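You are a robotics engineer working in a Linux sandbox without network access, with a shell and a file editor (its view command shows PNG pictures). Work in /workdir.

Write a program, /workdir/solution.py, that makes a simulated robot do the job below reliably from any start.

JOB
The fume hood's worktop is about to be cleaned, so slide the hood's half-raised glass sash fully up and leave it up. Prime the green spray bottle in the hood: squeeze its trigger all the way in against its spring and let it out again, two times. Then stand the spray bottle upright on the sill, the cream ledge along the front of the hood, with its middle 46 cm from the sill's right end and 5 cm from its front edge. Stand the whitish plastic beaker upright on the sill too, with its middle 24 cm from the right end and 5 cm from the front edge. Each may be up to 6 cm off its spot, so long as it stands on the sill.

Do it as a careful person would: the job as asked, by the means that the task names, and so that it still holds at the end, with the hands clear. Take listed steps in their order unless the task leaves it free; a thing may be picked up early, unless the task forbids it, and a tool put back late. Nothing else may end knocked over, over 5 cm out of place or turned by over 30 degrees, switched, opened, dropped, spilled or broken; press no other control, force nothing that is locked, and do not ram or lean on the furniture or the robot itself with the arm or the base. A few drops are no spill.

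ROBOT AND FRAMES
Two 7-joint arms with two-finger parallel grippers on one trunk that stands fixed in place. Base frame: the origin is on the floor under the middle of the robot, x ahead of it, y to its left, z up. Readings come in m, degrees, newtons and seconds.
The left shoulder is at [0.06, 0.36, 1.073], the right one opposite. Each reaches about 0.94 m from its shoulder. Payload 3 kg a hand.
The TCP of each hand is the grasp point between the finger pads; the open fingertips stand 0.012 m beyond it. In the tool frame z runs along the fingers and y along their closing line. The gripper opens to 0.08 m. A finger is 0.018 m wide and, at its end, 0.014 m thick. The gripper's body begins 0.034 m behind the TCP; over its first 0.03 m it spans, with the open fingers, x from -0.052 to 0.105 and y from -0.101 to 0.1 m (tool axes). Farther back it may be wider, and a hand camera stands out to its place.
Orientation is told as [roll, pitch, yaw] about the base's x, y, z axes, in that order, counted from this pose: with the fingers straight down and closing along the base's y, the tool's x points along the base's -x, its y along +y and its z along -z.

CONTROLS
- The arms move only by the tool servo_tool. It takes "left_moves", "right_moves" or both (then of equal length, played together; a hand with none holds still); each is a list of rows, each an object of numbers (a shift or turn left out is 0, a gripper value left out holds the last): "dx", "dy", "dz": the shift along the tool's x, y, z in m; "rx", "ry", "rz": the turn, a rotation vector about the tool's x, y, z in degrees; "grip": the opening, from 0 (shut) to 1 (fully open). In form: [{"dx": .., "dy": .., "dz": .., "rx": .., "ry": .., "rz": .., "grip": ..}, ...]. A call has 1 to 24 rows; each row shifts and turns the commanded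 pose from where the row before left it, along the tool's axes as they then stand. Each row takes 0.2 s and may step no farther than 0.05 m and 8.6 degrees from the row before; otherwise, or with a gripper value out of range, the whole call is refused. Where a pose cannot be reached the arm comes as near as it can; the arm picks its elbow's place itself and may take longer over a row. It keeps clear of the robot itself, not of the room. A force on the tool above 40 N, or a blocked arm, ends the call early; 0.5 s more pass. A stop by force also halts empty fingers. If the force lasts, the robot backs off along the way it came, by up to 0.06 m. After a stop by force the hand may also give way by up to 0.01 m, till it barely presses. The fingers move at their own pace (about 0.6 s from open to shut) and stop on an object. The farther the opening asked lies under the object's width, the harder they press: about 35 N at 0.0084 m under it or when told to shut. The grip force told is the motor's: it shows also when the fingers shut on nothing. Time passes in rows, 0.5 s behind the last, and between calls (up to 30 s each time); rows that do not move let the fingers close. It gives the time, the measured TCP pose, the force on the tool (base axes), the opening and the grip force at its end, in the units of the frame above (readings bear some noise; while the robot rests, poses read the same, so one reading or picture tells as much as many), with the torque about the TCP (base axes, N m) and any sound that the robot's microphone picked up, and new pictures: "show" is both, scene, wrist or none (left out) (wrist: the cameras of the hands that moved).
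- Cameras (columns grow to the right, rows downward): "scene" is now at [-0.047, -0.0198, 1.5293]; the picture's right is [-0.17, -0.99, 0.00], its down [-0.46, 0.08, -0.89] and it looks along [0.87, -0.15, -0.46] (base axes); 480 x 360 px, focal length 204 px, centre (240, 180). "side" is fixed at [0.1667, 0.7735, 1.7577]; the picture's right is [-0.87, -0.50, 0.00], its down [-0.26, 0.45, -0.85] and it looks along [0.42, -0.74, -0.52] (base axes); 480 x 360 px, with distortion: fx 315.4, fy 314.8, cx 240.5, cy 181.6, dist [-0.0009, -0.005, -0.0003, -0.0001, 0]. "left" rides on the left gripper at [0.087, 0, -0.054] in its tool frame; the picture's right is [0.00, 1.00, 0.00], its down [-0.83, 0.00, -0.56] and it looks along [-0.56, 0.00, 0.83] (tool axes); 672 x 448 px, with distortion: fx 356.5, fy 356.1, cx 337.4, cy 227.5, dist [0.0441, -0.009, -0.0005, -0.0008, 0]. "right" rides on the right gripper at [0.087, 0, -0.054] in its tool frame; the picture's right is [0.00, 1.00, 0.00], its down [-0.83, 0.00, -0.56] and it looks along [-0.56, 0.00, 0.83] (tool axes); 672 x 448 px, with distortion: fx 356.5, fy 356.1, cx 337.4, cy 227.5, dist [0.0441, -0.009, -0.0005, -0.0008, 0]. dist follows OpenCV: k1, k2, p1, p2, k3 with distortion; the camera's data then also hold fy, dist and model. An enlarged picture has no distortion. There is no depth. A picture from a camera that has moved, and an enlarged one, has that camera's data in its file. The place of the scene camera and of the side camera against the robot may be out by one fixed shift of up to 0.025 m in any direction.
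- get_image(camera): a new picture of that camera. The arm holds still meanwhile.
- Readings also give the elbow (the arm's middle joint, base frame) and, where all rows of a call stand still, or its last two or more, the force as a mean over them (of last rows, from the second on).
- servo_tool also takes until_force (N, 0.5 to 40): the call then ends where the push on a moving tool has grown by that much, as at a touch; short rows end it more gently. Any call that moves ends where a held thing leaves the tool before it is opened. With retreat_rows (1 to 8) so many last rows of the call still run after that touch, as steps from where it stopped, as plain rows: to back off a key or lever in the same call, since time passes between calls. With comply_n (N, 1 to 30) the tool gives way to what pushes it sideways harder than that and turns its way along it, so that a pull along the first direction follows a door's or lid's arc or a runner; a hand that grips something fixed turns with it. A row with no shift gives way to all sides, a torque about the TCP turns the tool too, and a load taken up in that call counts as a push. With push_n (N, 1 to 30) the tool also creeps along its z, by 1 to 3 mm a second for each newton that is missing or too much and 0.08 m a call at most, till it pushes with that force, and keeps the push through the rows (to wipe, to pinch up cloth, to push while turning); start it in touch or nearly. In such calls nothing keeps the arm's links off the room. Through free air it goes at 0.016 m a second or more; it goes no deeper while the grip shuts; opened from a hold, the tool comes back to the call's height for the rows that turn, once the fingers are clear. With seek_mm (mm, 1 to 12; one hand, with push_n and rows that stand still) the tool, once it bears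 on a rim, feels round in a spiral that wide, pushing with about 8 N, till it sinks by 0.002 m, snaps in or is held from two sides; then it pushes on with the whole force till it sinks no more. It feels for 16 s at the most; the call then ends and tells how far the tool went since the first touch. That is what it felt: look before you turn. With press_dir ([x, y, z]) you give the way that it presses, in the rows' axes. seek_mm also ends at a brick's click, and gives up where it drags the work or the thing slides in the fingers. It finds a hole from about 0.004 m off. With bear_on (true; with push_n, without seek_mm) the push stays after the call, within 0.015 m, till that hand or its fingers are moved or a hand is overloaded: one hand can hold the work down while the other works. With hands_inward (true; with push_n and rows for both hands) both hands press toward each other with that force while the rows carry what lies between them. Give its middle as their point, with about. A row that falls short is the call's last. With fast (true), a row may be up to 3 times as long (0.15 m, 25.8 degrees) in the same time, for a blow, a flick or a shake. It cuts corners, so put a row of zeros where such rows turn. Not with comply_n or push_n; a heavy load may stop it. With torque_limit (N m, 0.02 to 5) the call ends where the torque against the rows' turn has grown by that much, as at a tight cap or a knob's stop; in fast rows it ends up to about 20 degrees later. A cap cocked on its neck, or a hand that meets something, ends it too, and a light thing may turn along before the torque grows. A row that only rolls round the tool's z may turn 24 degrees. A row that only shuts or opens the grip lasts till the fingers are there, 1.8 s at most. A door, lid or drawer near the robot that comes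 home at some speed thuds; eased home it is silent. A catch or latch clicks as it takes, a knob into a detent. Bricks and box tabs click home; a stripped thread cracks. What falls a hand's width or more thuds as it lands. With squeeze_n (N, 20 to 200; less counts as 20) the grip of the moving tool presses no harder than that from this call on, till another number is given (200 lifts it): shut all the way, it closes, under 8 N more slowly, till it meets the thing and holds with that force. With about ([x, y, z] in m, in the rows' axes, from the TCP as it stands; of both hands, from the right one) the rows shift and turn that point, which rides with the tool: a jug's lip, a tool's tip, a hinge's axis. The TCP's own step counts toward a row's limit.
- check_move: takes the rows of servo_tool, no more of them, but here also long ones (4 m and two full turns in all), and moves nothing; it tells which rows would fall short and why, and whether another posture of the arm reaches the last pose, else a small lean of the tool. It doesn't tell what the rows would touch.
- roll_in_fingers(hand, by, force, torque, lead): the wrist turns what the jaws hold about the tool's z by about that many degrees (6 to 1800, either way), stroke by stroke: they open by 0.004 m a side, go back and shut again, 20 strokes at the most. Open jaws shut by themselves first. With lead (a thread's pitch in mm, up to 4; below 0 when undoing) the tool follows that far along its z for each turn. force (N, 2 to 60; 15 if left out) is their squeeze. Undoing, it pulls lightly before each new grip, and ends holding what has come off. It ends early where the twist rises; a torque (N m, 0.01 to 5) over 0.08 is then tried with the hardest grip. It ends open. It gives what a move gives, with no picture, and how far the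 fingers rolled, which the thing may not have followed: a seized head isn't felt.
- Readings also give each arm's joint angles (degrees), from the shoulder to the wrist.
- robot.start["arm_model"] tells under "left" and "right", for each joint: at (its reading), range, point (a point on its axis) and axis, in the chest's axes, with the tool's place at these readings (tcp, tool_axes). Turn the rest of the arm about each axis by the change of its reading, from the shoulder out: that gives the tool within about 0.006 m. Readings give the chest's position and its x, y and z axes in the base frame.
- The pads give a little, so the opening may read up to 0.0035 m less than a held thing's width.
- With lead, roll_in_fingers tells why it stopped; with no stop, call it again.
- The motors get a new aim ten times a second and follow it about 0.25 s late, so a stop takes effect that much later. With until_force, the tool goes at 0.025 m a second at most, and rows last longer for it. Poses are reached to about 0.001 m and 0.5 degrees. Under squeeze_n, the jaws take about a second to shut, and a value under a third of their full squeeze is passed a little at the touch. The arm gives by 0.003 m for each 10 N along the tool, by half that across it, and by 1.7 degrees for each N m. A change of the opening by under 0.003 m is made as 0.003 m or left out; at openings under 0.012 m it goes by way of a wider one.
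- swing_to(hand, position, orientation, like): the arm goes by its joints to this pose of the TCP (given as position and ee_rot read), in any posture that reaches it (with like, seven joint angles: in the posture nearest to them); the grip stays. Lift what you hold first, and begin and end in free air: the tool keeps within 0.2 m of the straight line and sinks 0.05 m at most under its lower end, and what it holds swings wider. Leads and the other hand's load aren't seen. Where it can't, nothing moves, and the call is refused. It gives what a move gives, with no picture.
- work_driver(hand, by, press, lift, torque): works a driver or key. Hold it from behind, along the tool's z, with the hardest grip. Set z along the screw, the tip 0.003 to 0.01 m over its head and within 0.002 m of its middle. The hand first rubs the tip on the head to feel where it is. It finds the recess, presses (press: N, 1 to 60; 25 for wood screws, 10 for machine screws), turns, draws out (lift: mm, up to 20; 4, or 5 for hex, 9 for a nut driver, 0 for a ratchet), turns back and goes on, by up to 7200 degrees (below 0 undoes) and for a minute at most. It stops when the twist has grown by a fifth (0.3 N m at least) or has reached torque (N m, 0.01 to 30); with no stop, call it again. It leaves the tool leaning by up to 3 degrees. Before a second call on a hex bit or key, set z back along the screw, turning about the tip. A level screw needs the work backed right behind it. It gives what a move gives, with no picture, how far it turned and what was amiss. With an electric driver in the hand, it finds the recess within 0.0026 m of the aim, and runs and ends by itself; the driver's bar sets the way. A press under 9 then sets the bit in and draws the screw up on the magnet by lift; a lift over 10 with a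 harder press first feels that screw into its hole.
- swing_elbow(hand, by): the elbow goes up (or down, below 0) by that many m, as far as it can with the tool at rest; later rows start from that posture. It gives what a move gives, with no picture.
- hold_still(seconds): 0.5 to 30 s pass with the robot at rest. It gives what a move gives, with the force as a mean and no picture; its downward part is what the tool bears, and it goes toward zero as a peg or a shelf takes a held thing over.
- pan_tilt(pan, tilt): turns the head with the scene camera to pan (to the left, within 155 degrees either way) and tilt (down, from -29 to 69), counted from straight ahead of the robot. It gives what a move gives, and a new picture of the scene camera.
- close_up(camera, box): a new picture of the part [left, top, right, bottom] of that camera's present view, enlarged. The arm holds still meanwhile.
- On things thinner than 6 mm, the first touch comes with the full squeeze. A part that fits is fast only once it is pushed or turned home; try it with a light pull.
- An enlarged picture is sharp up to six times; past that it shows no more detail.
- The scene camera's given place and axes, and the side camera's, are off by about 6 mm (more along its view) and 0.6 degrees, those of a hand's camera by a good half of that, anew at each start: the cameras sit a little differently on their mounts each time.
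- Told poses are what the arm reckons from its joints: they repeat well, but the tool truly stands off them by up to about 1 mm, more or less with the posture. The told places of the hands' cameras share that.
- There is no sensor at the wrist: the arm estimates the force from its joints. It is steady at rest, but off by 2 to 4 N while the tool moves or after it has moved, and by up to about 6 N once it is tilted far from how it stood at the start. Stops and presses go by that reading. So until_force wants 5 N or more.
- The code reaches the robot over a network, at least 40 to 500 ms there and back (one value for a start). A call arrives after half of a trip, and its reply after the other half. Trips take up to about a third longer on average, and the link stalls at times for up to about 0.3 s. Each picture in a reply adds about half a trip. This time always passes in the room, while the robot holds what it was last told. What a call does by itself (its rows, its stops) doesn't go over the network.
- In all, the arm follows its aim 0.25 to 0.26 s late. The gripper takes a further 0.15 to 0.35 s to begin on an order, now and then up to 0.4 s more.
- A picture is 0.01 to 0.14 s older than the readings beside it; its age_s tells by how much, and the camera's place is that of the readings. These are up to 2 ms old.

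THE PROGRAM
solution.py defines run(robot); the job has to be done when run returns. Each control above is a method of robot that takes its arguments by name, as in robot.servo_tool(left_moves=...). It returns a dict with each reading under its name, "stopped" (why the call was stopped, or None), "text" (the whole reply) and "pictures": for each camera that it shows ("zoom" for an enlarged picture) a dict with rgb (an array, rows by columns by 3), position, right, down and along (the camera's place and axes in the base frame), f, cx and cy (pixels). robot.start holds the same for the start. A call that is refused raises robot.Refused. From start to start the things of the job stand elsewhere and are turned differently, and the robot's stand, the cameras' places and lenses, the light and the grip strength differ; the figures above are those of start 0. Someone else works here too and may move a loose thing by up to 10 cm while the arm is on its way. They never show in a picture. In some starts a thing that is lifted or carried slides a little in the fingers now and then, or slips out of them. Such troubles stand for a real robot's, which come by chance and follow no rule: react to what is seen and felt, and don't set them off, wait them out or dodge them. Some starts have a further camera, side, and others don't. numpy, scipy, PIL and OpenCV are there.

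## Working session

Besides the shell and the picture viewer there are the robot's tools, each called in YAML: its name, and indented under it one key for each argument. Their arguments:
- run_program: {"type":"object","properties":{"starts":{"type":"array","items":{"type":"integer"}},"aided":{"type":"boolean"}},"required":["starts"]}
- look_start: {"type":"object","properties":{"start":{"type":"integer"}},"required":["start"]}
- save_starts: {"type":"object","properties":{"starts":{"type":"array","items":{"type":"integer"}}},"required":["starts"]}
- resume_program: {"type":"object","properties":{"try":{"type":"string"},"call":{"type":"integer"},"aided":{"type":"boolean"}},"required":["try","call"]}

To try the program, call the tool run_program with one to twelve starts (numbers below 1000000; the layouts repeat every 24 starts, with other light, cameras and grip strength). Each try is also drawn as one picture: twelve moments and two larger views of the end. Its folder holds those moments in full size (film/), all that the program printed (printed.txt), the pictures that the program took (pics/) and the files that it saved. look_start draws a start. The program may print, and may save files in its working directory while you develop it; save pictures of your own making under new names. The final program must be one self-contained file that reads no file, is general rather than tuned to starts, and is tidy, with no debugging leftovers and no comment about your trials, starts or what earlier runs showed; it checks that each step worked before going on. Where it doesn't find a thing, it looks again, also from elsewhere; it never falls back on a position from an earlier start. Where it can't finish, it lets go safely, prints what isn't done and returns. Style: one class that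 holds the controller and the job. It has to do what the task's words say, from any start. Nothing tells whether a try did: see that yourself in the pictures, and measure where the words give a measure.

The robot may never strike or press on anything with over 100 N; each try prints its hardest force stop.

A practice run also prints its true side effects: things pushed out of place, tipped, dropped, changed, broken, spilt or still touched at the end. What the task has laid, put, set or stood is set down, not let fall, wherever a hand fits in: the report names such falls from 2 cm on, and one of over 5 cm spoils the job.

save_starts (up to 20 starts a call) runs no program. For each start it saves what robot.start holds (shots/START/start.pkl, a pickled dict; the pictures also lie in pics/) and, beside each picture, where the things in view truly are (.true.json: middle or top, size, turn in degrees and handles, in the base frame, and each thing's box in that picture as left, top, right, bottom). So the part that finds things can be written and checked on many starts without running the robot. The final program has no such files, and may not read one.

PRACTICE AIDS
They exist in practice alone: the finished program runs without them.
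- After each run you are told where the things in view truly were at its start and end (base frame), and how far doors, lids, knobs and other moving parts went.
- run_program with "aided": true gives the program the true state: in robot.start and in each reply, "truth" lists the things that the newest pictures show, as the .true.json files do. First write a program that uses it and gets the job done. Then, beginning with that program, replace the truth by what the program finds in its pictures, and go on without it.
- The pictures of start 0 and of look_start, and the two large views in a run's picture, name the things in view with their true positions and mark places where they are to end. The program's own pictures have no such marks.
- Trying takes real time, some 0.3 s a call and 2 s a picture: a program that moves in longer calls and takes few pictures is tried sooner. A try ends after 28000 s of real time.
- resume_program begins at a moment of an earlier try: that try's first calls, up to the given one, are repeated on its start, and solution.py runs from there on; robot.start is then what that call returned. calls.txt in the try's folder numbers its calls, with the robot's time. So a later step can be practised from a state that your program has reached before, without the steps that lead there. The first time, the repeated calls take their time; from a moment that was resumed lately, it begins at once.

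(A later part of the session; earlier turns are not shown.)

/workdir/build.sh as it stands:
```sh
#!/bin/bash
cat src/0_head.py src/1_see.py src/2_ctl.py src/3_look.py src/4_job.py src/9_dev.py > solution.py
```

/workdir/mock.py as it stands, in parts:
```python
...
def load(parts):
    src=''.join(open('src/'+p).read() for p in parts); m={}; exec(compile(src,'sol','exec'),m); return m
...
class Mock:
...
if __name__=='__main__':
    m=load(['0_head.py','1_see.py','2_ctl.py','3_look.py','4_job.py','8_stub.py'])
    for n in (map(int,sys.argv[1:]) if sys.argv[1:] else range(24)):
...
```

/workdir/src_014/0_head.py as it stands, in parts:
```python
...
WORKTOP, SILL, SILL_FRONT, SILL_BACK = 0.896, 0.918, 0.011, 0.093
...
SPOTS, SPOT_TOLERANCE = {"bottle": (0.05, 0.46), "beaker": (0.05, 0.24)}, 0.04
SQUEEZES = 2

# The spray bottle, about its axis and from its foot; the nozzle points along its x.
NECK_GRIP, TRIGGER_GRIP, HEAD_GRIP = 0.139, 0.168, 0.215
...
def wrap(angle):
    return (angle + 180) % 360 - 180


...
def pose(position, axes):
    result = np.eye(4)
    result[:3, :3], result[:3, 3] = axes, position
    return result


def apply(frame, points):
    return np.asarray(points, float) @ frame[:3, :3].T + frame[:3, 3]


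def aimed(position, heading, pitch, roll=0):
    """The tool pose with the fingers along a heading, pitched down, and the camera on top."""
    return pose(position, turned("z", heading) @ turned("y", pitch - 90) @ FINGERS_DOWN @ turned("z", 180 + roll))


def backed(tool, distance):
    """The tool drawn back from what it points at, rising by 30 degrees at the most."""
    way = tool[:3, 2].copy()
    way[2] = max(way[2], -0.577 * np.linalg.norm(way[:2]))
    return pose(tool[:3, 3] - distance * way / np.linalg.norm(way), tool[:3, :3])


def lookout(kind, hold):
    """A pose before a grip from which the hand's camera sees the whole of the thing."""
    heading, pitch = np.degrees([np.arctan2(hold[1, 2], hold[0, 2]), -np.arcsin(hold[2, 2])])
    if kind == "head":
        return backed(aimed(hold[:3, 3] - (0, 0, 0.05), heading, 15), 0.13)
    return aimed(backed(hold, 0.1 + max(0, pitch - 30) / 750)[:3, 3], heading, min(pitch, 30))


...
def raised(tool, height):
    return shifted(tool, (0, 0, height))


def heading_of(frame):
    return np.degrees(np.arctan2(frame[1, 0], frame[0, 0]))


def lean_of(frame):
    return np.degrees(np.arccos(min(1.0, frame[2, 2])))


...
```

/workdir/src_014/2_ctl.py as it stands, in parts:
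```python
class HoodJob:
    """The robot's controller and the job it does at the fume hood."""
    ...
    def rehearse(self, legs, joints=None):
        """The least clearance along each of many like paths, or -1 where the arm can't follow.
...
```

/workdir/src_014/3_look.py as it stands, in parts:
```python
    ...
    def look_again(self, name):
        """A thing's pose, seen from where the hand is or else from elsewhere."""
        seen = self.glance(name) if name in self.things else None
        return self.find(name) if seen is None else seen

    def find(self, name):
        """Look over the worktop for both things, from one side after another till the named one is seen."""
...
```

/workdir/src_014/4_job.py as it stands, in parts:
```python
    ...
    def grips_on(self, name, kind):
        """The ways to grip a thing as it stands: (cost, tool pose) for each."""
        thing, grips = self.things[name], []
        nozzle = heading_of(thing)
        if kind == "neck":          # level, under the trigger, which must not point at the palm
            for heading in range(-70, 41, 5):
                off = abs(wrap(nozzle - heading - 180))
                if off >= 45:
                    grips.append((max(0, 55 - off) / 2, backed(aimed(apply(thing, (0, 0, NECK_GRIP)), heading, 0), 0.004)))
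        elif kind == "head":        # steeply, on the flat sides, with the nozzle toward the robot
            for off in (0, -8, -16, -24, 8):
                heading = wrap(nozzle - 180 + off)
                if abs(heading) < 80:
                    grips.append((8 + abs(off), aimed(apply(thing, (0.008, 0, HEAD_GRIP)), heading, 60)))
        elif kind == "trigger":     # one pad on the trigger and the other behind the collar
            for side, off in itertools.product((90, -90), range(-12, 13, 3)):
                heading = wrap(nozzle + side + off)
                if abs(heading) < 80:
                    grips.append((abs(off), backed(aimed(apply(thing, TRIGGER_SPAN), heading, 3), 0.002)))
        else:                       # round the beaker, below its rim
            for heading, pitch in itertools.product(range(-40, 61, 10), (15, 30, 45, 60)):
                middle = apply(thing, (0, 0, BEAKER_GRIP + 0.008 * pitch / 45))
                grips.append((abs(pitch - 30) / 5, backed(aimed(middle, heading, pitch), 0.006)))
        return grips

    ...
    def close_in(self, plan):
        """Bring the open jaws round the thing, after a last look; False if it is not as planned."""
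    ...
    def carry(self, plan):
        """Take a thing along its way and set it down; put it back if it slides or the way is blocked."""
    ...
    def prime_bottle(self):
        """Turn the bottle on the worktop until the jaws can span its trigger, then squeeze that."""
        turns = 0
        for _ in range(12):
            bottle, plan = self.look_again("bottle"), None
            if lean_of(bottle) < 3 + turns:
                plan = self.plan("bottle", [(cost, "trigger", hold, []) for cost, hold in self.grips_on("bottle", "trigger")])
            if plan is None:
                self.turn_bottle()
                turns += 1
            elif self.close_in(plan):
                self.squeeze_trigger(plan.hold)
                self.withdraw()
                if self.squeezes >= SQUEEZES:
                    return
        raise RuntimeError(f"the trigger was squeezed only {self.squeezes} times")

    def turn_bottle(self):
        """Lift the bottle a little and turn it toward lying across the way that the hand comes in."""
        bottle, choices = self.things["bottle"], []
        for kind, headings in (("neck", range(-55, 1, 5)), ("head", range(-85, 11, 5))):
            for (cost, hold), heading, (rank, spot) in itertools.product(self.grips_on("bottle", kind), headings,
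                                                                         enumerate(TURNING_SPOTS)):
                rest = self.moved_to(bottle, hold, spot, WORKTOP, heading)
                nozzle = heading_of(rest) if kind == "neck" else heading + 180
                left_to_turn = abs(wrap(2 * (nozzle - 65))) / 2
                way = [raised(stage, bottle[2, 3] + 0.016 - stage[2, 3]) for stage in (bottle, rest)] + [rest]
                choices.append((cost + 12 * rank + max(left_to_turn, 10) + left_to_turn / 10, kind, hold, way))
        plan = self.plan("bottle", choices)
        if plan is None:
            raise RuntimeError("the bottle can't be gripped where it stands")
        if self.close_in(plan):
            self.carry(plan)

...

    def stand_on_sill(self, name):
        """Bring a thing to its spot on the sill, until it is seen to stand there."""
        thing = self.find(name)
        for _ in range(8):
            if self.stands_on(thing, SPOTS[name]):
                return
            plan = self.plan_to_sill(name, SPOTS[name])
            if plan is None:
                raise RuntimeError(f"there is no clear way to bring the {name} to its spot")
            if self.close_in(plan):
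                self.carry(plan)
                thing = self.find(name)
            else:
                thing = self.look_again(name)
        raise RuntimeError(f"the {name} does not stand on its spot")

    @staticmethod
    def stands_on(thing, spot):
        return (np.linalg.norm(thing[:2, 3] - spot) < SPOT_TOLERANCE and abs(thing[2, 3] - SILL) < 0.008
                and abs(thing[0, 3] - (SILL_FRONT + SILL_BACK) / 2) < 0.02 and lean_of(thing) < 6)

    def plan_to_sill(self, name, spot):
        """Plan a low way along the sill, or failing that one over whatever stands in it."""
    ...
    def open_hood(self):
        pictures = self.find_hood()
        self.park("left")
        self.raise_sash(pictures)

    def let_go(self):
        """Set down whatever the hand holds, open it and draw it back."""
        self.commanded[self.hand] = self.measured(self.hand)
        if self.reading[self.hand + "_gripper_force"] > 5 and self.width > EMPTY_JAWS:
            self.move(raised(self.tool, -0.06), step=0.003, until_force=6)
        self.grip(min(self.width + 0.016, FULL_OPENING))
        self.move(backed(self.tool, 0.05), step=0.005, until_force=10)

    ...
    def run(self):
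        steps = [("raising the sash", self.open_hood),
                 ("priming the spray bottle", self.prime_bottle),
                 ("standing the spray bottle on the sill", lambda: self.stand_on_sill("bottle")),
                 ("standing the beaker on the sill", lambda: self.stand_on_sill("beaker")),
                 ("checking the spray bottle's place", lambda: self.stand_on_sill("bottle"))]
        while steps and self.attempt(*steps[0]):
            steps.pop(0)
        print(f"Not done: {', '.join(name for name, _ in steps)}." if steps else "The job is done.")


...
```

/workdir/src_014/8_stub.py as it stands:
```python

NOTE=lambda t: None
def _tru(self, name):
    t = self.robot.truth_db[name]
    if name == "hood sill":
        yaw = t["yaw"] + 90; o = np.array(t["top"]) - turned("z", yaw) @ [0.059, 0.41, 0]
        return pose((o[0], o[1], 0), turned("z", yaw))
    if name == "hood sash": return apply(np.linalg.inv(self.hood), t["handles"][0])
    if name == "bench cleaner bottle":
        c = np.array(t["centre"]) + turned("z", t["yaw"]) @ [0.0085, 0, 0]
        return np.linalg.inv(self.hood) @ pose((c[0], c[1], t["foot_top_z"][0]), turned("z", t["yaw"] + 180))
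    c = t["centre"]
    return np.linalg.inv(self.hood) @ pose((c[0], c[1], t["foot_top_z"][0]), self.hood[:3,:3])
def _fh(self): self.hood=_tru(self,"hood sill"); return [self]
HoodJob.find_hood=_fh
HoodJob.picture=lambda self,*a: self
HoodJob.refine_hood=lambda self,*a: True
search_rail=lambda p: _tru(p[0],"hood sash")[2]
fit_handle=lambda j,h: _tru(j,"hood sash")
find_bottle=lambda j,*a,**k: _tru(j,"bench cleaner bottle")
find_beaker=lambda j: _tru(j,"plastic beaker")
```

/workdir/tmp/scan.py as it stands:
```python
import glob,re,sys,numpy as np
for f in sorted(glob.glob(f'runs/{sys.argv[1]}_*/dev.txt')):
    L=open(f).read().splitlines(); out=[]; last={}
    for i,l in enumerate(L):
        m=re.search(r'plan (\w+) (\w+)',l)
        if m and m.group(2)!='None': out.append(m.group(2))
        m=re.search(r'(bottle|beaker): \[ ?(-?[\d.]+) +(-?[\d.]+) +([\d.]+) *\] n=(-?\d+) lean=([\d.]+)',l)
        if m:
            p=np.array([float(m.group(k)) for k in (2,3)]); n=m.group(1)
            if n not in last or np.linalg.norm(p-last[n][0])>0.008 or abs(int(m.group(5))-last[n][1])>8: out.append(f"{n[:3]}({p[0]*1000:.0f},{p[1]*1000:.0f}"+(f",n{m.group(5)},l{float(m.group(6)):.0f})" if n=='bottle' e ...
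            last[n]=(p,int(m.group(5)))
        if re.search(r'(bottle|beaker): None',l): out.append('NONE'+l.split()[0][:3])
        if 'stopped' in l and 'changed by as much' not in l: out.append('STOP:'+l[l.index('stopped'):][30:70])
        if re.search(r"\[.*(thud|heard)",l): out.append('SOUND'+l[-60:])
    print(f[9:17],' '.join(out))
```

```bash
cd /workdir && cat > tmp/why.py <<'E'
import sys; sys.path.insert(0,'.')
from mock import *
m=load(['0_head.py','1_see.py','2_ctl.py','3_look.py','4_job.py','8_stub.py']); globals().update({k:v for k,v in m.items() if k not in('run','__builtins__')})
for n,b in [(17,(.181,.118,180)),(3,(.2,.081,173)),(6,(.137,.05,-30))]:
    r=Mock(n,b); j=HoodJob(r); j.open_hood(); j.find('bottle'); print(n,b)
    B=j.things['bottle']
    for kind in('neck','head','trigger'):
        g=j.grips_on('bottle',kind)
        if kind=='head':
            g+=[(0,aimed(apply(B,(0.008,0,HEAD_GRIP)),wrap(heading_of(B)-180+off),p)) for p in (45,30,15) for off in(0,-8,-16,-24)]
        if not g: continue
        holds=[h for _,h in g]
        a=j.rehearse([([lookout(kind,h) for h in holds],['sash','bottle','beaker'],None)])
        c=j.rehearse([([lookout(kind,h) for h in holds],['sash','bottle','beaker'],None),([backed(h,.09) for h in holds],['sash','beaker'],None),(holds,['sash','beaker'],None)])
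        print(' ',kind,[(round(np.degrees(np.arctan2(h[1,2],h[0,2]))),round(-np.degrees(np.arcsin(h[2,2]))),round(x*1000),round(y*1000)) for h,x,y in zip(holds,a,c)])
E
OMP_NUM_THREADS=1 python3 tmp/why.py
```

```text
17 (0.181, 0.118, 180)
  neck [(-70, 0, -1000, -1000), (-65, 0, -1000, -1000), (-60, 0, -1000, -1000), (-55, 0, -1000, -1000), (-50, 0, -1000, -1000), (-45, 0, 13, -1000)]
  head [(0, 60, 12, -1000), (-8, 60, 36, -1000), (-16, 60, 61, -1000), (-24, 60, 71, -1000), (8, 60, -14, -14), (0, 45, 12, -8), (-8, 45, 36, 12), (-16, 45, 61, 22), (-24, 45, 71, -1000), (0, 30, 12, -13), (-8, 30, 36, 11), (-16, 30, 61, 25), (-24, 30, 71, 34), (0, 15, 12, -16), (-8, 15, 36, 2), (-16, 15, 61, 27), (-24, 15, 71, 36)]
  trigger [(-78, 3, -1000, -1000), (78, 3, -1000, -1000)]
3 (0.2, 0.081, 173)
  neck [(-70, 0, -13, -13), (-65, 0, -10, -10), (-60, 0, -17, -17), (-55, 0, -4, -12), (40, 0, -1000, -1000)]
  head [(-7, 60, -3, -11), (-15, 60, 22, -10), (-23, 60, 48, -10), (-31, 60, 71, -4), (1, 60, -27, -27), (-7, 45, -3, -10), (-15, 45, 22, -10), (-23, 45, 48, -7), (-31, 45, 71, 1), (-7, 30, -3, -10), (-15, 30, 22, -15), (-23, 30, 48, -4), (-31, 30, 71, 6), (-7, 15, -3, -10), (-15, 15, 22, -24), (-23, 15, 48, -1), (-31, 15, 71, 10)]
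  trigger [(71, 3, -1000, -1000), (74, 3, -1000, -1000), (77, 3, -1000, -1000)]
6 (0.137, 0.05, -30)
  neck [(-70, 0, -1000, -1000), (-65, 0, 16, 11), (-60, 0, 21, 13), (-55, 0, 33, 10), (-50, 0, 47, 6), (-45, 0, 61, 3), (-40, 0, 61, -3), (-35, 0, 50, -10), (-30, 0, 36, -10), (-25, 0, 23, -10), (-20, 0, 11, -10), (-15, 0, 5, -10), (-10, 0, -3, -10), (-5, 0, -10, -11), (0, 0, -11, -11), (5, 0, -1000, -1000), (10, 0, -1000, -1000), (15, 0, -1000, -1000), (20, 0, -1000, -1000), (25, 0, -1000, -1000), (30, 0, -1000, -1000), (35, 0, -1000, -1000), (40, 0, -1000, -1000)]
  head [(150, 45, -1000, -1000), (142, 45, -1000, -1000), (134, 45, -1000, -1000), (126, 45, -1000, -1000), (150, 30, -1000, -1000), (142, 30, -1000, -1000), (134, 30, -1000, -1000), (126, 30, -1000, -1000), (150, 15, -1000, -1000), (142, 15, -1000, -1000), (134, 15, -1000, -1000), (126, 15, -1000, -1000)]
  trigger [(48, 3, -1000, -1000), (51, 3, -1000, -1000), (54, 3, -1000, -1000), (57, 3, -1000, -1000), (60, 3, -1000, -1000), (63, 3, -1000, -1000), (66, 3, -1000, -1000), (69, 3, -1000, -1000), (72, 3, -1000, -1000)]
```

```bash
cd /workdir && python3 - <<'E'
import re
p='src/4_job.py'; s=open(p).read()
s=s.replace('''            for off in (0, -8, -16, -24, 8):
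                heading = wrap(nozzle - 180 + off)
                if abs(heading) < 80:
                    grips.append((8 + abs(off), aimed(apply(thing, (0.008, 0, HEAD_GRIP)), heading, 60)))
''','''            for off, (pitch, forward) in itertools.product((0, -8, -16, -24, 8), ((60, 0.008), (48, 0.017))):
                heading = wrap(nozzle - 180 + off)
                if abs(heading) < 80:
                    grips.append((8 + abs(off) + 3 * (60 - pitch), aimed(apply(thing, (forward, 0, HEAD_GRIP)), heading, pitch)))
''')
s=s.replace('''    def stand_on_sill(self, name):
        """Bring a thing to its spot on the sill, until it is seen to stand there."""
        thing = self.find(name)
        for _ in range(8):
            if self.stands_on(thing, SPOTS[name]):
                return
            plan = self.plan_to_sill(name, SPOTS[name])
            if plan is None:
                raise RuntimeError(f"there is no clear way to bring the {name} to its spot")
            if self.close_in(plan):
                self.carry(plan)
                thing = self.find(name)
            else:
                thing = self.look_again(name)
        raise RuntimeError(f"the {name} does not stand on its spot")
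''','''    def stand_on_sill(self, name, spot):
        """Bring a thing to a spot on the sill, until it is seen to stand there."""
        thing = self.find(name)
        for _ in range(8):
            if self.stands_on(thing, spot):
                return
            plan = self.plan_to_sill(name, spot)
            if plan is None and name == "beaker" and not self.stands_on(self.things["bottle"], BOTTLE_ASIDE):
                self.stand_on_sill("bottle", BOTTLE_ASIDE)
                thing = self.find(name)
            elif plan is None:
                raise RuntimeError(f"there is no clear way to bring the {name} to its spot")
            elif self.close_in(plan):
                self.carry(plan)
                thing = self.find(name)
            else:
                thing = self.look_again(name)
        raise RuntimeError(f"the {name} does not stand on its spot")
''')
s=s.replace('''                 ("standing the spray bottle on the sill", lambda: self.stand_on_sill("bottle")),
                 ("standing the beaker on the sill", lambda: self.stand_on_sill("beaker")),
                 ("checking the spray bottle's place", lambda: self.stand_on_sill("bottle"))]''','''                 ("standing the spray bottle on the sill", lambda: self.stand_on_sill("bottle", SPOTS["bottle"])),
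                 ("standing the beaker on the sill", lambda: self.stand_on_sill("beaker", SPOTS["beaker"])),
                 ("seeing that both stand on their spots", self.check_sill)]''')
s=s.replace('''    def let_go(self):''','''    def check_sill(self):
        for name, spot in SPOTS.items():
            self.stand_on_sill(name, spot)

    def let_go(self):''')
open(p,'w').write(s)
p='src/0_head.py'; s=open(p).read()
s=s.replace('''SQUEEZES = 2
''','''BOTTLE_ASIDE = (0.05, 0.57)                     # where the bottle waits if it is in the way to the beaker
SQUEEZES = 2
''')
open(p,'w').write(s)
E
cat > tmp/cases.py <<'E'
import sys; sys.path.insert(0,'.')
from mock import *
import io,contextlib
m=load(['0_head.py','1_see.py','2_ctl.py','3_look.py','4_job.py','8_stub.py'])
C=[(17,(.181,.118,180),None),(18,None,(.127,.363)),(5,None,(.133,.375)),(3,None,(.133,.412)),(6,None,(.133,.416)),(6,None,(.125,.351)),(17,None,(.13,.39)),(22,None,(.13,.39))]
for n,b,k in C[int(sys.argv[1])::2]:
    r=Mock(n,b,k); o=io.StringIO()
    with contextlib.redirect_stdout(o): m['run'](r)
    res=o.getvalue().splitlines(); ok='done.' in res[-1]
    print(n,'OK ' if ok else 'FAIL',b or k,'' if ok else res[0],' | '.join(r.ev[1:]).replace('p-0','').replace('p0',''),flush=True)
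E
(OMP_NUM_THREADS=1 python3 tmp/cases.py 0 & OMP_NUM_THREADS=1 python3 tmp/cases.py 1; wait)
```

```text
18 OK  (0.127, 0.363)  neck h-45>h-5 n32 | trig h-58p3 | trig h-58p3 | neck h-40>h20 n92@0.050,0.460 | neck h-0>h-0 n92@0.050,0.570 | wall h-10p30>h-10p30 n360@0.050,0.240 | neck h-0>h-0 n92@0.050,0.460
3 OK  (0.133, 0.412)  head h-18p60>h-60p60 n120 | neck h-5>h-50 n75 | trig h-15p3 | trig h-15p3 | neck h-15>h-0 n90@0.050,0.460 | neck h20>h20 n90@0.050,0.570 | wall h0p30>h0p30 n360@0.050,0.240 | neck h10>h10 n90@0.050,0.460
17 FAIL (0.181, 0.118, 180) While priming the spray bottle: the trigger was squeezed only 0 times. head h-8p48>h-10p48 n170 | head h-10p48>h-10p48 n170 | head h-10p48>h-10p48 n170 | head h-10p48>h-10p48 n170 | head h-10p48>h-10p48 n170 | head h-10p48>h-10p48 n170 | head h-10p48>h-10p48 n170 | head h-18p48>h-10p48 n170 | head h-10p48>h-10p48 n170 | head h-18p48>h-10p48 n170 | head h-10p48>h-10p48 n170 | head h-18p48>h-10p48 n170 | head h-10p48>h-10p48 n170 | head h-10p48>h-10p48 n170 | head h-18p48>h-10p48 n170 | head h-10p48>h-10p48 n170 | head h-18p48>h-10p48 n170 | head h-10p48>h-10p48 n170 | head h-18p48>h-10p48 n170 | head h-10p48>h-10p48 n170 | head h-18p48>h-10p48 n170 | head h-10p48>h-10p48 n170 | head h-18p48>h-10p48 n170 | head h-10p48>h-10p48 n170 | head h-10p48>h-10p48 n170 | head h-10p48>h-10p48 n170 | head h-18p48>h-10p48 n170 | head h-10p48>h-10p48 n170 | head h-18p48>h-10p48 n170 | head h-10p48>h-10p48 n170 | head h-18p48>h-10p48 n170 | head h-10p48>h-10p48 n170 | head h-18p48>h-10p48 n170 | head h-10p48>h-10p48 n170 | head h-18p48>h-10p48 n170 | head h-10p48>h-10p48 n170
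5 OK  (0.133, 0.375)  neck h-60>h-10 n46 | trig h-44p3 | trig h-44p3 | neck h-15>h30 n91@0.050,0.460 | neck h30>h30 n91@0.050,0.570 | wall h-20p30>h-20p30 n360@0.050,0.240 | neck h30>h30 n91@0.050,0.460
6 FAIL (0.125, 0.351) While standing the beaker on the sill: there is no clear way to bring the bottle to its spot. neck h-55>h-5 n32 | trig h-55p3 | trig h-55p3 | neck h-40>h20 n92@0.050,0.460
22 OK  (0.13, 0.39)  neck h-50>h-15 n28 | trig h-62p3 | trig h-62p3 | neck h-40>h20 n88@0.050,0.460 | neck h-0>h-0 n88@0.050,0.570 | wall h-10p30>h-10p30 n360@0.050,0.240 | neck h-0>h-0 n88@0.050,0.460
6 FAIL (0.133, 0.416) While standing the beaker on the sill: there is no clear way to bring the bottle to its spot. neck h-55>h-5 n32 | trig h-55p3 | trig h-55p3 | neck h-40>h20 n92@0.050,0.460
17 FAIL (0.13, 0.39) While standing the beaker on the sill: there is no clear way to bring the bottle to its spot. neck h-40>h-5 n233 | trig h-37p3 | trig h-37p3 | neck h-15>h20 n268@0.050,0.460
```

```bash
cd /workdir && python3 - <<'E'
p='src/4_job.py'; s=open(p).read()
s=s.replace('''        turns = 0
        for _ in range(12):
            bottle, plan = self.look_again("bottle"), None
            if lean_of(bottle) < 3 + turns:
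''','''        stood = []
        for _ in range(12):
            bottle, plan = self.look_again("bottle"), None
            if lean_of(bottle) < 3 + len(stood):
''')
s=s.replace('''                self.turn_bottle()
                turns += 1
''','''                self.turn_bottle(stood)
                stood.append(bottle)
''')
s=s.replace('''    def turn_bottle(self):
        """Lift the bottle a little and turn it toward lying across the way that the hand comes in."""
''','''    def turn_bottle(self, stood):
        """Lift the bottle a little and turn it across the hand's way in, rather not back to how it has stood."""
''')
s=s.replace('''                way = [raised(stage, bottle[2, 3] + 0.016 - stage[2, 3]) for stage in (bottle, rest)] + [rest]
                choices.append((cost + 12 * rank + max(left_to_turn, 10) + left_to_turn / 10, kind, hold, way))
''','''                again = sum(abs(wrap(nozzle - heading_of(before))) < 8 for before in stood[1:])
                way = [raised(stage, bottle[2, 3] + 0.016 - stage[2, 3]) for stage in (bottle, rest)] + [rest]
                choices.append((cost + 12 * rank + 40 * again + max(left_to_turn, 10) + left_to_turn / 10, kind, hold, way))
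''')
open(p,'w').write(s)
p='src/0_head.py'; s=open(p).read()
s=s.replace('BOTTLE_ASIDE = (0.05, 0.57)','BOTTLE_ASIDE = (0.05, 0.12)')
open(p,'w').write(s)
E
(OMP_NUM_THREADS=1 python3 tmp/cases.py 0 & OMP_NUM_THREADS=1 python3 tmp/cases.py 1; wait) | cut -c1-400
```

```text
17 OK  (0.181, 0.118, 180)  head h-8p48>h-10p48 n170 | head h-10p48>h-10p48 n170 | head h-10p48>h-30p48 n150 | head h-30p48>h-20p48 n160 | head h-20p48>h-20p48 n160 | head h-12p48>h0p48 n180 | neck h-50>h-0 n230 | neck h-30>h-15 n245 | trig h-25p3 | trig h-25p3 | neck h-25>h0 n270@0.050,0.460 | wall h20p30>h20p30 n360@0.050,0.240
18 OK  (0.127, 0.363)  neck h-45>h-5 n32 | trig h-58p3 | trig h-58p3 | neck h-40>h20 n92@0.050,0.460 | neck h-10>h-10 n92@0.050,0.120 | wall h-10p30>h-10p30 n0@0.050,0.240 | neck h-30>h-30 n92@0.050,0.460
5 OK  (0.133, 0.375)  neck h-60>h-10 n46 | trig h-44p3 | trig h-44p3 | neck h-15>h30 n91@0.050,0.460 | neck h-10>h-10 n91@0.050,0.120 | wall h-20p30>h-20p30 n360@0.050,0.240 | neck h-10>h-10 n91@0.050,0.460
3 OK  (0.133, 0.412)  head h-18p60>h-60p60 n120 | neck h-5>h-50 n75 | trig h-15p3 | trig h-15p3 | neck h-15>h-0 n90@0.050,0.460 | neck h-10>h-10 n90@0.050,0.120 | wall h0p30>h-10p30 n350@0.050,0.240 | neck h-10>h-10 n90@0.050,0.460
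6 OK  (0.133, 0.416)  neck h-55>h-5 n32 | trig h-55p3 | trig h-55p3 | neck h-40>h20 n92@0.050,0.460 | neck h-10>h-10 n92@0.050,0.120 | wall h-0p15>h-10p15 n350@0.050,0.240 | neck h0>h0 n92@0.050,0.460
6 OK  (0.125, 0.351)  neck h-55>h-5 n32 | trig h-55p3 | trig h-55p3 | neck h-40>h20 n92@0.050,0.460 | neck h-10>h-10 n92@0.050,0.120 | wall h-10p30>h-10p30 n0@0.050,0.240 | neck h-10>h-10 n92@0.050,0.460
22 OK  (0.13, 0.39)  neck h-50>h-15 n28 | trig h-62p3 | trig h-62p3 | neck h-40>h20 n88@0.050,0.460 | neck h-30>h-30 n88@0.050,0.140 | wall h-20p30>h-30p30 n350@0.050,0.240 | neck h-45>h-30 n103@0.050,0.460
17 FAIL (0.13, 0.39) While standing the beaker on the sill: there is no clear way to bring the beaker to its spot. neck h-40>h-5 n233 | trig h-37p3 | trig h-37p3 | neck h-15>h20 n268@0.050,0.460 | neck h0>h0 n268@0.050,0.120
```

```bash
cd /workdir && cat > src/9_test.py <<'E'


# ---------------------------------------------------------------- test harness: forces the rare branches
_grips_on = HoodJob.grips_on
def grips_on(self, name, kind):
    g = _grips_on(self, name, kind)
    return [(c - 36, h) for c, h in g if -h[2, 2] < 0.8] if kind == "head" else g
HoodJob.grips_on = grips_on
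_prime = HoodJob.prime_bottle
def prime(self):
    _prime(self)
    thing = self.find("beaker"); choices = []
    for cost, hold in self.grips_on("beaker", "wall"):
        rest = pose((0.126, 0.385, WORKTOP), np.eye(3))
        choices.append((cost, "wall", hold, [raised(thing, 0.01), raised(rest, 0.01), rest]))
    plan = self.plan("beaker", choices)
    if plan is None:
        choices = [(c, k, h, [w[0], w[2]]) for c, k, h, w in choices]; plan = self.plan("beaker", choices)
    if self.close_in(plan): self.carry(plan)
HoodJob.prime_bottle = prime
E
./build.sh && cat src/9_test.py >> solution.py && cat > tmp/t.py <<'E'
import sys; sys.path.insert(0,'.')
from mock import *
m=load(['0_head.py','1_see.py','2_ctl.py','3_look.py','4_job.py','8_stub.py','9_test.py'])
for n in (1,14,3):
    r=Mock(n); m['run'](r); print(' | '.join(r.ev))
E
OMP_NUM_THREADS=1 python3 tmp/t.py
```

```text
The job is done.
swingr | head h-26p48>h-60p48 n120 | neck h-5p-0>h-50p-0 n75 | trig h-15p3 | trig h-15p3 | wall h-0p30>h-0p30 n0 | neck h-15p-0>h-0p-0 n90@0.050,0.460 | wall h10p30>h10p30 n0@0.050,0.240
The job is done.
swingr | head h-16p48>h-60p48 n120 | neck h-5p-0>h-50p-0 n75 | trig h-15p3 | trig h-15p3 | wall h-0p30>h-0p30 n0 | neck h-15p-0>h-0p-0 n90@0.050,0.460 | wall h10p30>h10p30 n0@0.050,0.240
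The job is done.
swingr | head h-18p48>h-60p48 n120 | neck h-5p-0>h-50p-0 n75 | trig h-15p3 | trig h-15p3 | wall h-0p30>h-0p30 n0 | neck h-15p-0>h-0p-0 n90@0.050,0.460 | wall h10p30>h10p30 n0@0.050,0.240
```

```bash
cd /workdir && cat > tmp/t.py <<'E'
import sys; sys.path.insert(0,'.')
from mock import *
m=load(['0_head.py','1_see.py','2_ctl.py','3_look.py','4_job.py','8_stub.py','9_test.py'])
J=m['HoodJob']; c=J.carry
def carry(self,plan):
    c(self,plan); print(plan.name,self.things[plan.name][:3,3].round(3),(self.robot.Hi@self.robot.obj[plan.name])[:3,3].round(3))
J.carry=carry
for n in (1,):
    r=Mock(n); m['run'](r); print(' | '.join(r.ev))
E
OMP_NUM_THREADS=1 python3 tmp/t.py
```

```text
bottle [0.153 0.114 0.896] [0.153 0.114 0.896]
bottle [0.153 0.114 0.896] [0.153 0.114 0.896]
beaker [0.129 0.318 0.896] [0.129 0.318 0.896]
bottle [0.05  0.46  0.918] [0.05  0.46  0.918]
beaker [0.05  0.24  0.918] [0.05  0.24  0.918]
The job is done.
swingr | head h-26p48>h-60p48 n120 | neck h-5p-0>h-50p-0 n75 | trig h-15p3 | trig h-15p3 | wall h-0p30>h-0p30 n0 | neck h-15p-0>h-0p-0 n90@0.050,0.460 | wall h10p30>h10p30 n0@0.050,0.240
```

```bash
cd /workdir && python3 - <<'E'
p='src/9_test.py'; s=open(p).read()
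s=s.replace('''plan = self.plan("beaker", choices)
    if self.close_in''','''plan = self.plan("beaker", choices); plan.way.insert(1, raised(plan.way[1], 0.01))
    if self.close_in''').replace("0.126, 0.385","0.128, 0.38")
open(p,'w').write(s)
E
OMP_NUM_THREADS=1 python3 tmp/t.py; ./build.sh && cat src/9_test.py >> solution.py
```

```text
bottle [0.153 0.114 0.896] [0.153 0.114 0.896]
bottle [0.153 0.114 0.896] [0.153 0.114 0.896]
beaker [0.128 0.38  0.896] [0.128 0.38  0.896]
bottle [0.05  0.46  0.918] [0.05  0.46  0.918]
bottle [0.05  0.12  0.918] [0.05  0.12  0.918]
beaker [0.05  0.24  0.918] [0.05  0.24  0.918]
bottle [0.05  0.46  0.918] [0.05  0.46  0.918]
The job is done.
swingr | head h-26p48>h-60p48 n120 | neck h-5p-0>h-50p-0 n75 | trig h-15p3 | trig h-15p3 | wall h-0p30>h-0p30 n0 | neck h-15p-0>h-0p-0 n90@0.050,0.460 | neck h-10p-0>h-10p-0 n90@0.050,0.120 | wall h-20p30>h-20p30 n0@0.050,0.240 | neck h-10p-0>h-10p-0 n90@0.050,0.460
```

run_program:
  starts: [123,134]
  aided: true

```text
start 123: the program ran to its end; ended at 393 s after 150 calls; force stops 0; side effects: none; picture: runs/015_start123/film.png
truly, at the start (base frame, m): hood sash middle [0.71, 0.25, 1.601], slid to 0.24 (shut 0.0, open 0.4); bench cleaner bottle middle [0.792, -0.132, 1.009], turned -18.0 degrees; bench cleaner bottle trigger middle [0.763, -0.123, 1.077], turned to -0.0 degrees (shut 0.0, open 20.0); hood sill top [0.714, 0.15, 0.918], turned -90.0 degrees; plastic beaker middle [0.784, 0.058, 0.945], turned -90.0 degrees; hood light switch middle [0.641, -0.323, 1.403], turned to 8.0 degrees (shut -8.0, open 8.0); hood fan switch middle [0.641, -0.347, 1.403], turned to 8.0 degrees (shut -8.0, open 8.0); pink sash note middle [0.705, 0.277, 1.364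], turned -90.0 degrees
truly, at the end (base frame, m): hood sash middle [0.71, 0.25, 1.801], slid to 0.44 (shut 0.0, open 0.4); bench cleaner bottle middle [0.707, 0.215, 1.03], turned -91.0 degrees; bench cleaner bottle trigger middle [0.708, 0.246, 1.098], turned to -0.0 degrees (shut 0.0, open 20.0); hood sill top [0.714, 0.15, 0.918], turned -90.0 degrees; plastic beaker middle [0.708, -0.022, 0.965], turned -104.0 degrees; mantle cord middle [0.717, -0.018, 0.85]; water feed hose middle [0.846, 0.202, 0.994]; pink sill note middle [0.698, 0.371, 0.917], turned -90.0 degrees; steel cannula middle [0.706, 0.425, 0.923], turned -84.0 degrees
truly, parts that move: hood sash slides from 0 (shut) to 400 (open) mm: 240 at the start, 240 to 440 on the way, 440 at the end; bench cleaner bottle trigger turns from 0 (shut) to 20 (open) degrees: -0 at the start, -0 to 20 on the way, -0 at the end; hood light switch turns from -8 (shut) to 8 (open) degrees: 8 at the start, 8 to 8 on the way, 8 at the end; hood fan switch turns from -8 (shut) to 8 (open) degrees: 8 at the start, 8 to 8 on the way, 8 at the end; nitrogen knob turns from 0 (shut) to 180 (open) degrees: 0 at the start, 0 to 0 on the way, 0 at the end; mantle socket switch turns from -8 (shut) to 8 (open) degrees: 1.8 at the start, -9.9 to 10.7 on the way, 3.8 at the end; side clamp screw turns from 0 (shut) to 180 (open) degrees: 0 at the start, 0 to 0 on the way, 0 at the end; desiccator stopcock turns from 0 (shut) to 90 (open) degrees: 0 at the start, 0 to 0 on the way, 0 at the end
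The job is done.
cpu 99 calls 150 t 392.3

start 134: the program ran to its end; ended at 324 s after 152 calls; force stops 0; side effects: none; picture: runs/015_start134/film.png
truly, at the start (base frame, m): hood sash middle [0.709, 0.25, 1.601], slid to 0.24 (shut 0.0, open 0.4); bench cleaner bottle middle [0.815, -0.158, 1.009], turned -8.0 degrees; bench cleaner bottle trigger middle [0.784, -0.154, 1.077], turned to -0.0 degrees (shut 0.0, open 20.0); hood sill top [0.714, 0.15, 0.918], turned -90.0 degrees; plastic beaker middle [0.784, 0.058, 0.945], turned -90.0 degrees; hood light switch middle [0.641, -0.323, 1.403], turned to 8.0 degrees (shut -8.0, open 8.0); hood fan switch middle [0.641, -0.347, 1.403], turned to 8.0 degrees (shut -8.0, open 8.0); pink sash note middle [0.705, 0.278, 1.364], turned -90.0 degrees
truly, at the end (base frame, m): hood sash middle [0.709, 0.25, 1.801], slid to 0.44 (shut 0.0, open 0.4); bench cleaner bottle middle [0.709, 0.21, 1.03], turned -89.0 degrees; bench cleaner bottle trigger middle [0.708, 0.24, 1.098], turned to -0.0 degrees (shut 0.0, open 20.0); hood sill top [0.714, 0.15, 0.918], turned -90.0 degrees; plastic beaker middle [0.705, -0.02, 0.965], turned -103.0 degrees; mantle cord middle [0.717, -0.018, 0.85]; water feed hose middle [0.847, 0.202, 0.994]; pink sill note middle [0.698, 0.371, 0.917], turned -90.0 degrees; steel cannula middle [0.706, 0.425, 0.923], turned -83.0 degrees
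truly, parts that move: hood sash slides from 0 (shut) to 400 (open) mm: 240 at the start, 240 to 440 on the way, 440 at the end; bench cleaner bottle trigger turns from 0 (shut) to 20 (open) degrees: -0 at the start, -0 to 20 on the way, -0 at the end; hood light switch turns from -8 (shut) to 8 (open) degrees: 8 at the start, 8 to 8 on the way, 8 at the end; hood fan switch turns from -8 (shut) to 8 (open) degrees: 8 at the start, 8 to 8 on the way, 8 at the end; nitrogen knob turns from 0 (shut) to 180 (open) degrees: 0 at the start, 0 to 0 on the way, 0 at the end; mantle socket switch turns from -8 (shut) to 8 (open) degrees: -9.4 at the start, -10.3 to 10.2 on the way, 7 at the end; side clamp screw turns from 0 (shut) to 180 (open) degrees: 0 at the start, 0 to 0 on the way, 0 at the end; desiccator stopcock turns from 0 (shut) to 90 (open) degrees: 0 at the start, 0 to 0 on the way, 0 at the end
The job is done.
cpu 95 calls 152 t 323.5
```

```bash
cd /workdir && python3 tmp/scan.py 015; grep -E "plan|~|stopped|changed" runs/015_start134/dev.txt | cut -c1-150 | head -120
```

```text
start123 bot(142,125,n165,l1) bea(127,320) head bot(157,117,n120,l0) neck bot(159,121,n75,l1) trigger bot(172,133,n77,l4) bot(165,141,n78,l4) bot(157,130,n72,l1) wall bea(124,374) neck bot(52,460,n94,l0) neck bot(51,121,n87,l0) wall bea(50,239) neck bot(47,466,n88,l1)
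start134 bot(169,100,n174,l1) bea(127,320) head bot(159,117,n122,l1) neck bot(154,121,n69,l0) trigger wall bea(123,378) neck bot(50,462,n95,l0) neck bot(40,132,n87,l0) wall bea(47,240) neck bot(54,462,n91,l0)
 11 t= 25.2 servo 24r [0.014 0.18  1.467] h-0 p0 F=[ -2   4 -12] w=0.007 g=28.5 [16.1] stopped in row 21 (right hand): the force on the tool changed b
 12 t= 26.7 servo  8r [0.014 0.18  1.467] h-0 p0 F=[ -1   4 -11] w=0.007 g=29.0 [13.799999999999999] stopped in row 4 (right hand): the force on the t
       plan bottle None
       plan bottle head
          ~ bottle [0.168 0.102 0.896] n=167 tilt=1 below=0.215 trig=-0.0
          ~ bottle [0.168 0.102 0.911] n=167 tilt=0 below=0.215 trig=-0.0
          ~ bottle [0.153 0.115 0.911] n=120 tilt=0 below=0.215 trig=-0.0
 26 t= 55.8 servo 11r [0.144 0.131 1.111] h-60 p48 F=[ 1  1 -3] w=0.0239 g=29.0 [6] stopped in row 11 (right hand): the force on the tool changed by a
          ~ bottle [0.153 0.117 0.896] n=120 tilt=1 below=0.215 trig=-0.0
          ~ bottle [0.153 0.118 0.896] n=120 tilt=0 below=0.215 trig=-0.0
       plan bottle None
       plan bottle neck
          ~ bottle [0.153 0.118 0.896] n=120 tilt=0 below=0.139 trig=-0.0
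          ~ bottle [0.153 0.118 0.896] n=121 tilt=0 below=0.146 trig=-0.0
          ~ bottle [0.153 0.118 0.911] n=121 tilt=0 below=0.145 trig=-0.0
          ~ bottle [0.151 0.117 0.911] n=71 tilt=1 below=0.146 trig=-0.0
 39 t= 81.7 servo 11r [0.15  0.119 1.041] h-55 p0 F=[ 3  3 -1] w=0.0283 g=29.1 [6] stopped in row 11 (right hand): the force on the tool changed by as
          ~ bottle [0.152 0.117 0.896] n=72 tilt=1 below=0.145 trig=-0.0
          ~ bottle [0.154 0.12  0.896] n=69 tilt=0 below=0.145 trig=-0.0
       plan bottle trigger
          ~ bottle [0.154 0.12  0.896] n=69 tilt=0 below=0.168 trig=-0.0
          ~ bottle [0.155 0.121 0.896] n=69 tilt=0 below=0.168 trig=20.0
          ~ bottle [0.153 0.118 0.896] n=69 tilt=0 below=0.168 trig=-0.0
          ~ bottle [0.153 0.118 0.896] n=69 tilt=0 below=0.169 trig=-0.0
          ~ bottle [0.154 0.12  0.896] n=69 tilt=1 below=0.168 trig=20.0
          ~ bottle [0.153 0.117 0.896] n=69 tilt=0 below=0.168 trig=-0.0
       plan beaker None
       plan beaker wall
          ~ beaker [0.129 0.322 0.899] n=0 tilt=0 below=0.079 
          ~ beaker [0.129 0.322 0.909] n=0 tilt=0 below=0.079 
          ~ beaker [0.131 0.381 0.908] n=0 tilt=0 below=0.080 
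          ~ beaker [0.13  0.381 0.896] n=0 tilt=0 below=0.079 
          ~ beaker [0.126 0.38  0.896] n=0 tilt=1 below=0.077 
       plan bottle neck
          ~ bottle [0.153 0.117 0.896] n=69 tilt=0 below=0.139 trig=-0.0
          ~ bottle [0.153 0.117 0.896] n=69 tilt=0 below=0.147 trig=-0.0
          ~ bottle [0.152 0.117 0.932] n=70 tilt=0 below=0.154 trig=-0.0
          ~ bottle [0.047 0.404 0.931] n=92 tilt=0 below=0.154 trig=-0.0
          ~ bottle [0.053 0.462 0.932] n=95 tilt=0 below=0.154 trig=-0.0
 89 t=161.4 servo 14r [0.047 0.461 1.072] h-1 p-0 F=[3 4 0] w=0.0276 g=28.7 [6] stopped in row 10 (right hand): the force on the tool changed by as mu
          ~ bottle [0.053 0.462 0.918] n=95 tilt=0 below=0.154 trig=-0.0
 90 t=162.9 servo  7r [0.047 0.461 1.072] h-1 p-0 F=[2 3 1] w=0.0276 g=28.6 [6] stopped in row 4 (right hand): the force on the tool changed by as muc
          ~ bottle [0.053 0.462 0.918] n=95 tilt=0 below=0.154 trig=-0.0
          ~ bottle [0.053 0.462 0.918] n=95 tilt=0 below=0.154 trig=-0.0
       plan beaker None
       plan beaker None
       plan beaker None
       plan beaker None
       plan bottle neck
          ~ bottle [0.053 0.462 0.918] n=95 tilt=0 below=0.139 trig=-0.0
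          ~ bottle [0.052 0.462 0.918] n=95 tilt=0 below=0.145 trig=-0.0
          ~ bottle [0.053 0.463 0.94 ] n=95 tilt=1 below=0.145 trig=-0.0
          ~ bottle [0.045 0.124 0.936] n=89 tilt=5 below=0.150 trig=-0.0
          ~ bottle [0.05  0.123 0.936] n=89 tilt=5 below=0.151 trig=-0.0
111 t=229.1 servo 14r [0.05  0.122 1.067] h-19 p-0 F=[ 0  4 -1] w=0.0278 g=28.9 [6] stopped in row 13 (right hand): the force on the tool changed by a
          ~ bottle [0.05  0.123 0.916] n=89 tilt=5 below=0.151 trig=-0.0
          ~ bottle [0.051 0.128 0.917] n=88 tilt=5 below=0.150 trig=-0.0
       plan beaker wall
          ~ beaker [0.124 0.38  0.9  ] n=0 tilt=0 below=0.077 
          ~ beaker [0.124 0.38  0.944] n=0 tilt=0 below=0.078 
          ~ beaker [0.05  0.241 0.944] n=0 tilt=0 below=0.077 
          ~ beaker [0.05  0.24  0.918] n=0 tilt=0 below=0.078 
          ~ beaker [0.05  0.24  0.918] n=0 tilt=0 below=0.076 
       plan bottle None
       plan bottle None
       plan bottle None
       plan bottle neck
          ~ bottle [0.041 0.132 0.918] n=86 tilt=0 below=0.138 trig=-0.0
          ~ bottle [0.041 0.132 0.918] n=86 tilt=0 below=0.145 trig=-0.0
          ~ bottle [0.042 0.132 1.028] n=86 tilt=0 below=0.145 trig=-0.0
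          ~ bottle [0.049 0.462 1.011] n=92 tilt=0 below=0.148 trig=-0.0
          ~ bottle [0.053 0.462 0.937] n=91 tilt=0 below=0.149 trig=-0.0
144 t=313.2 servo 14r [0.048 0.46  1.066] h10 p-0 F=[ 1  3 -1] w=0.0278 g=29.0 [6] stopped in row 14 (right hand): the force on the tool changed by as
          ~ bottle [0.053 0.462 0.918] n=91 tilt=0 below=0.148 trig=-0.0
          ~ bottle [0.054 0.462 0.918] n=91 tilt=0 below=0.148 trig=-0.0
```

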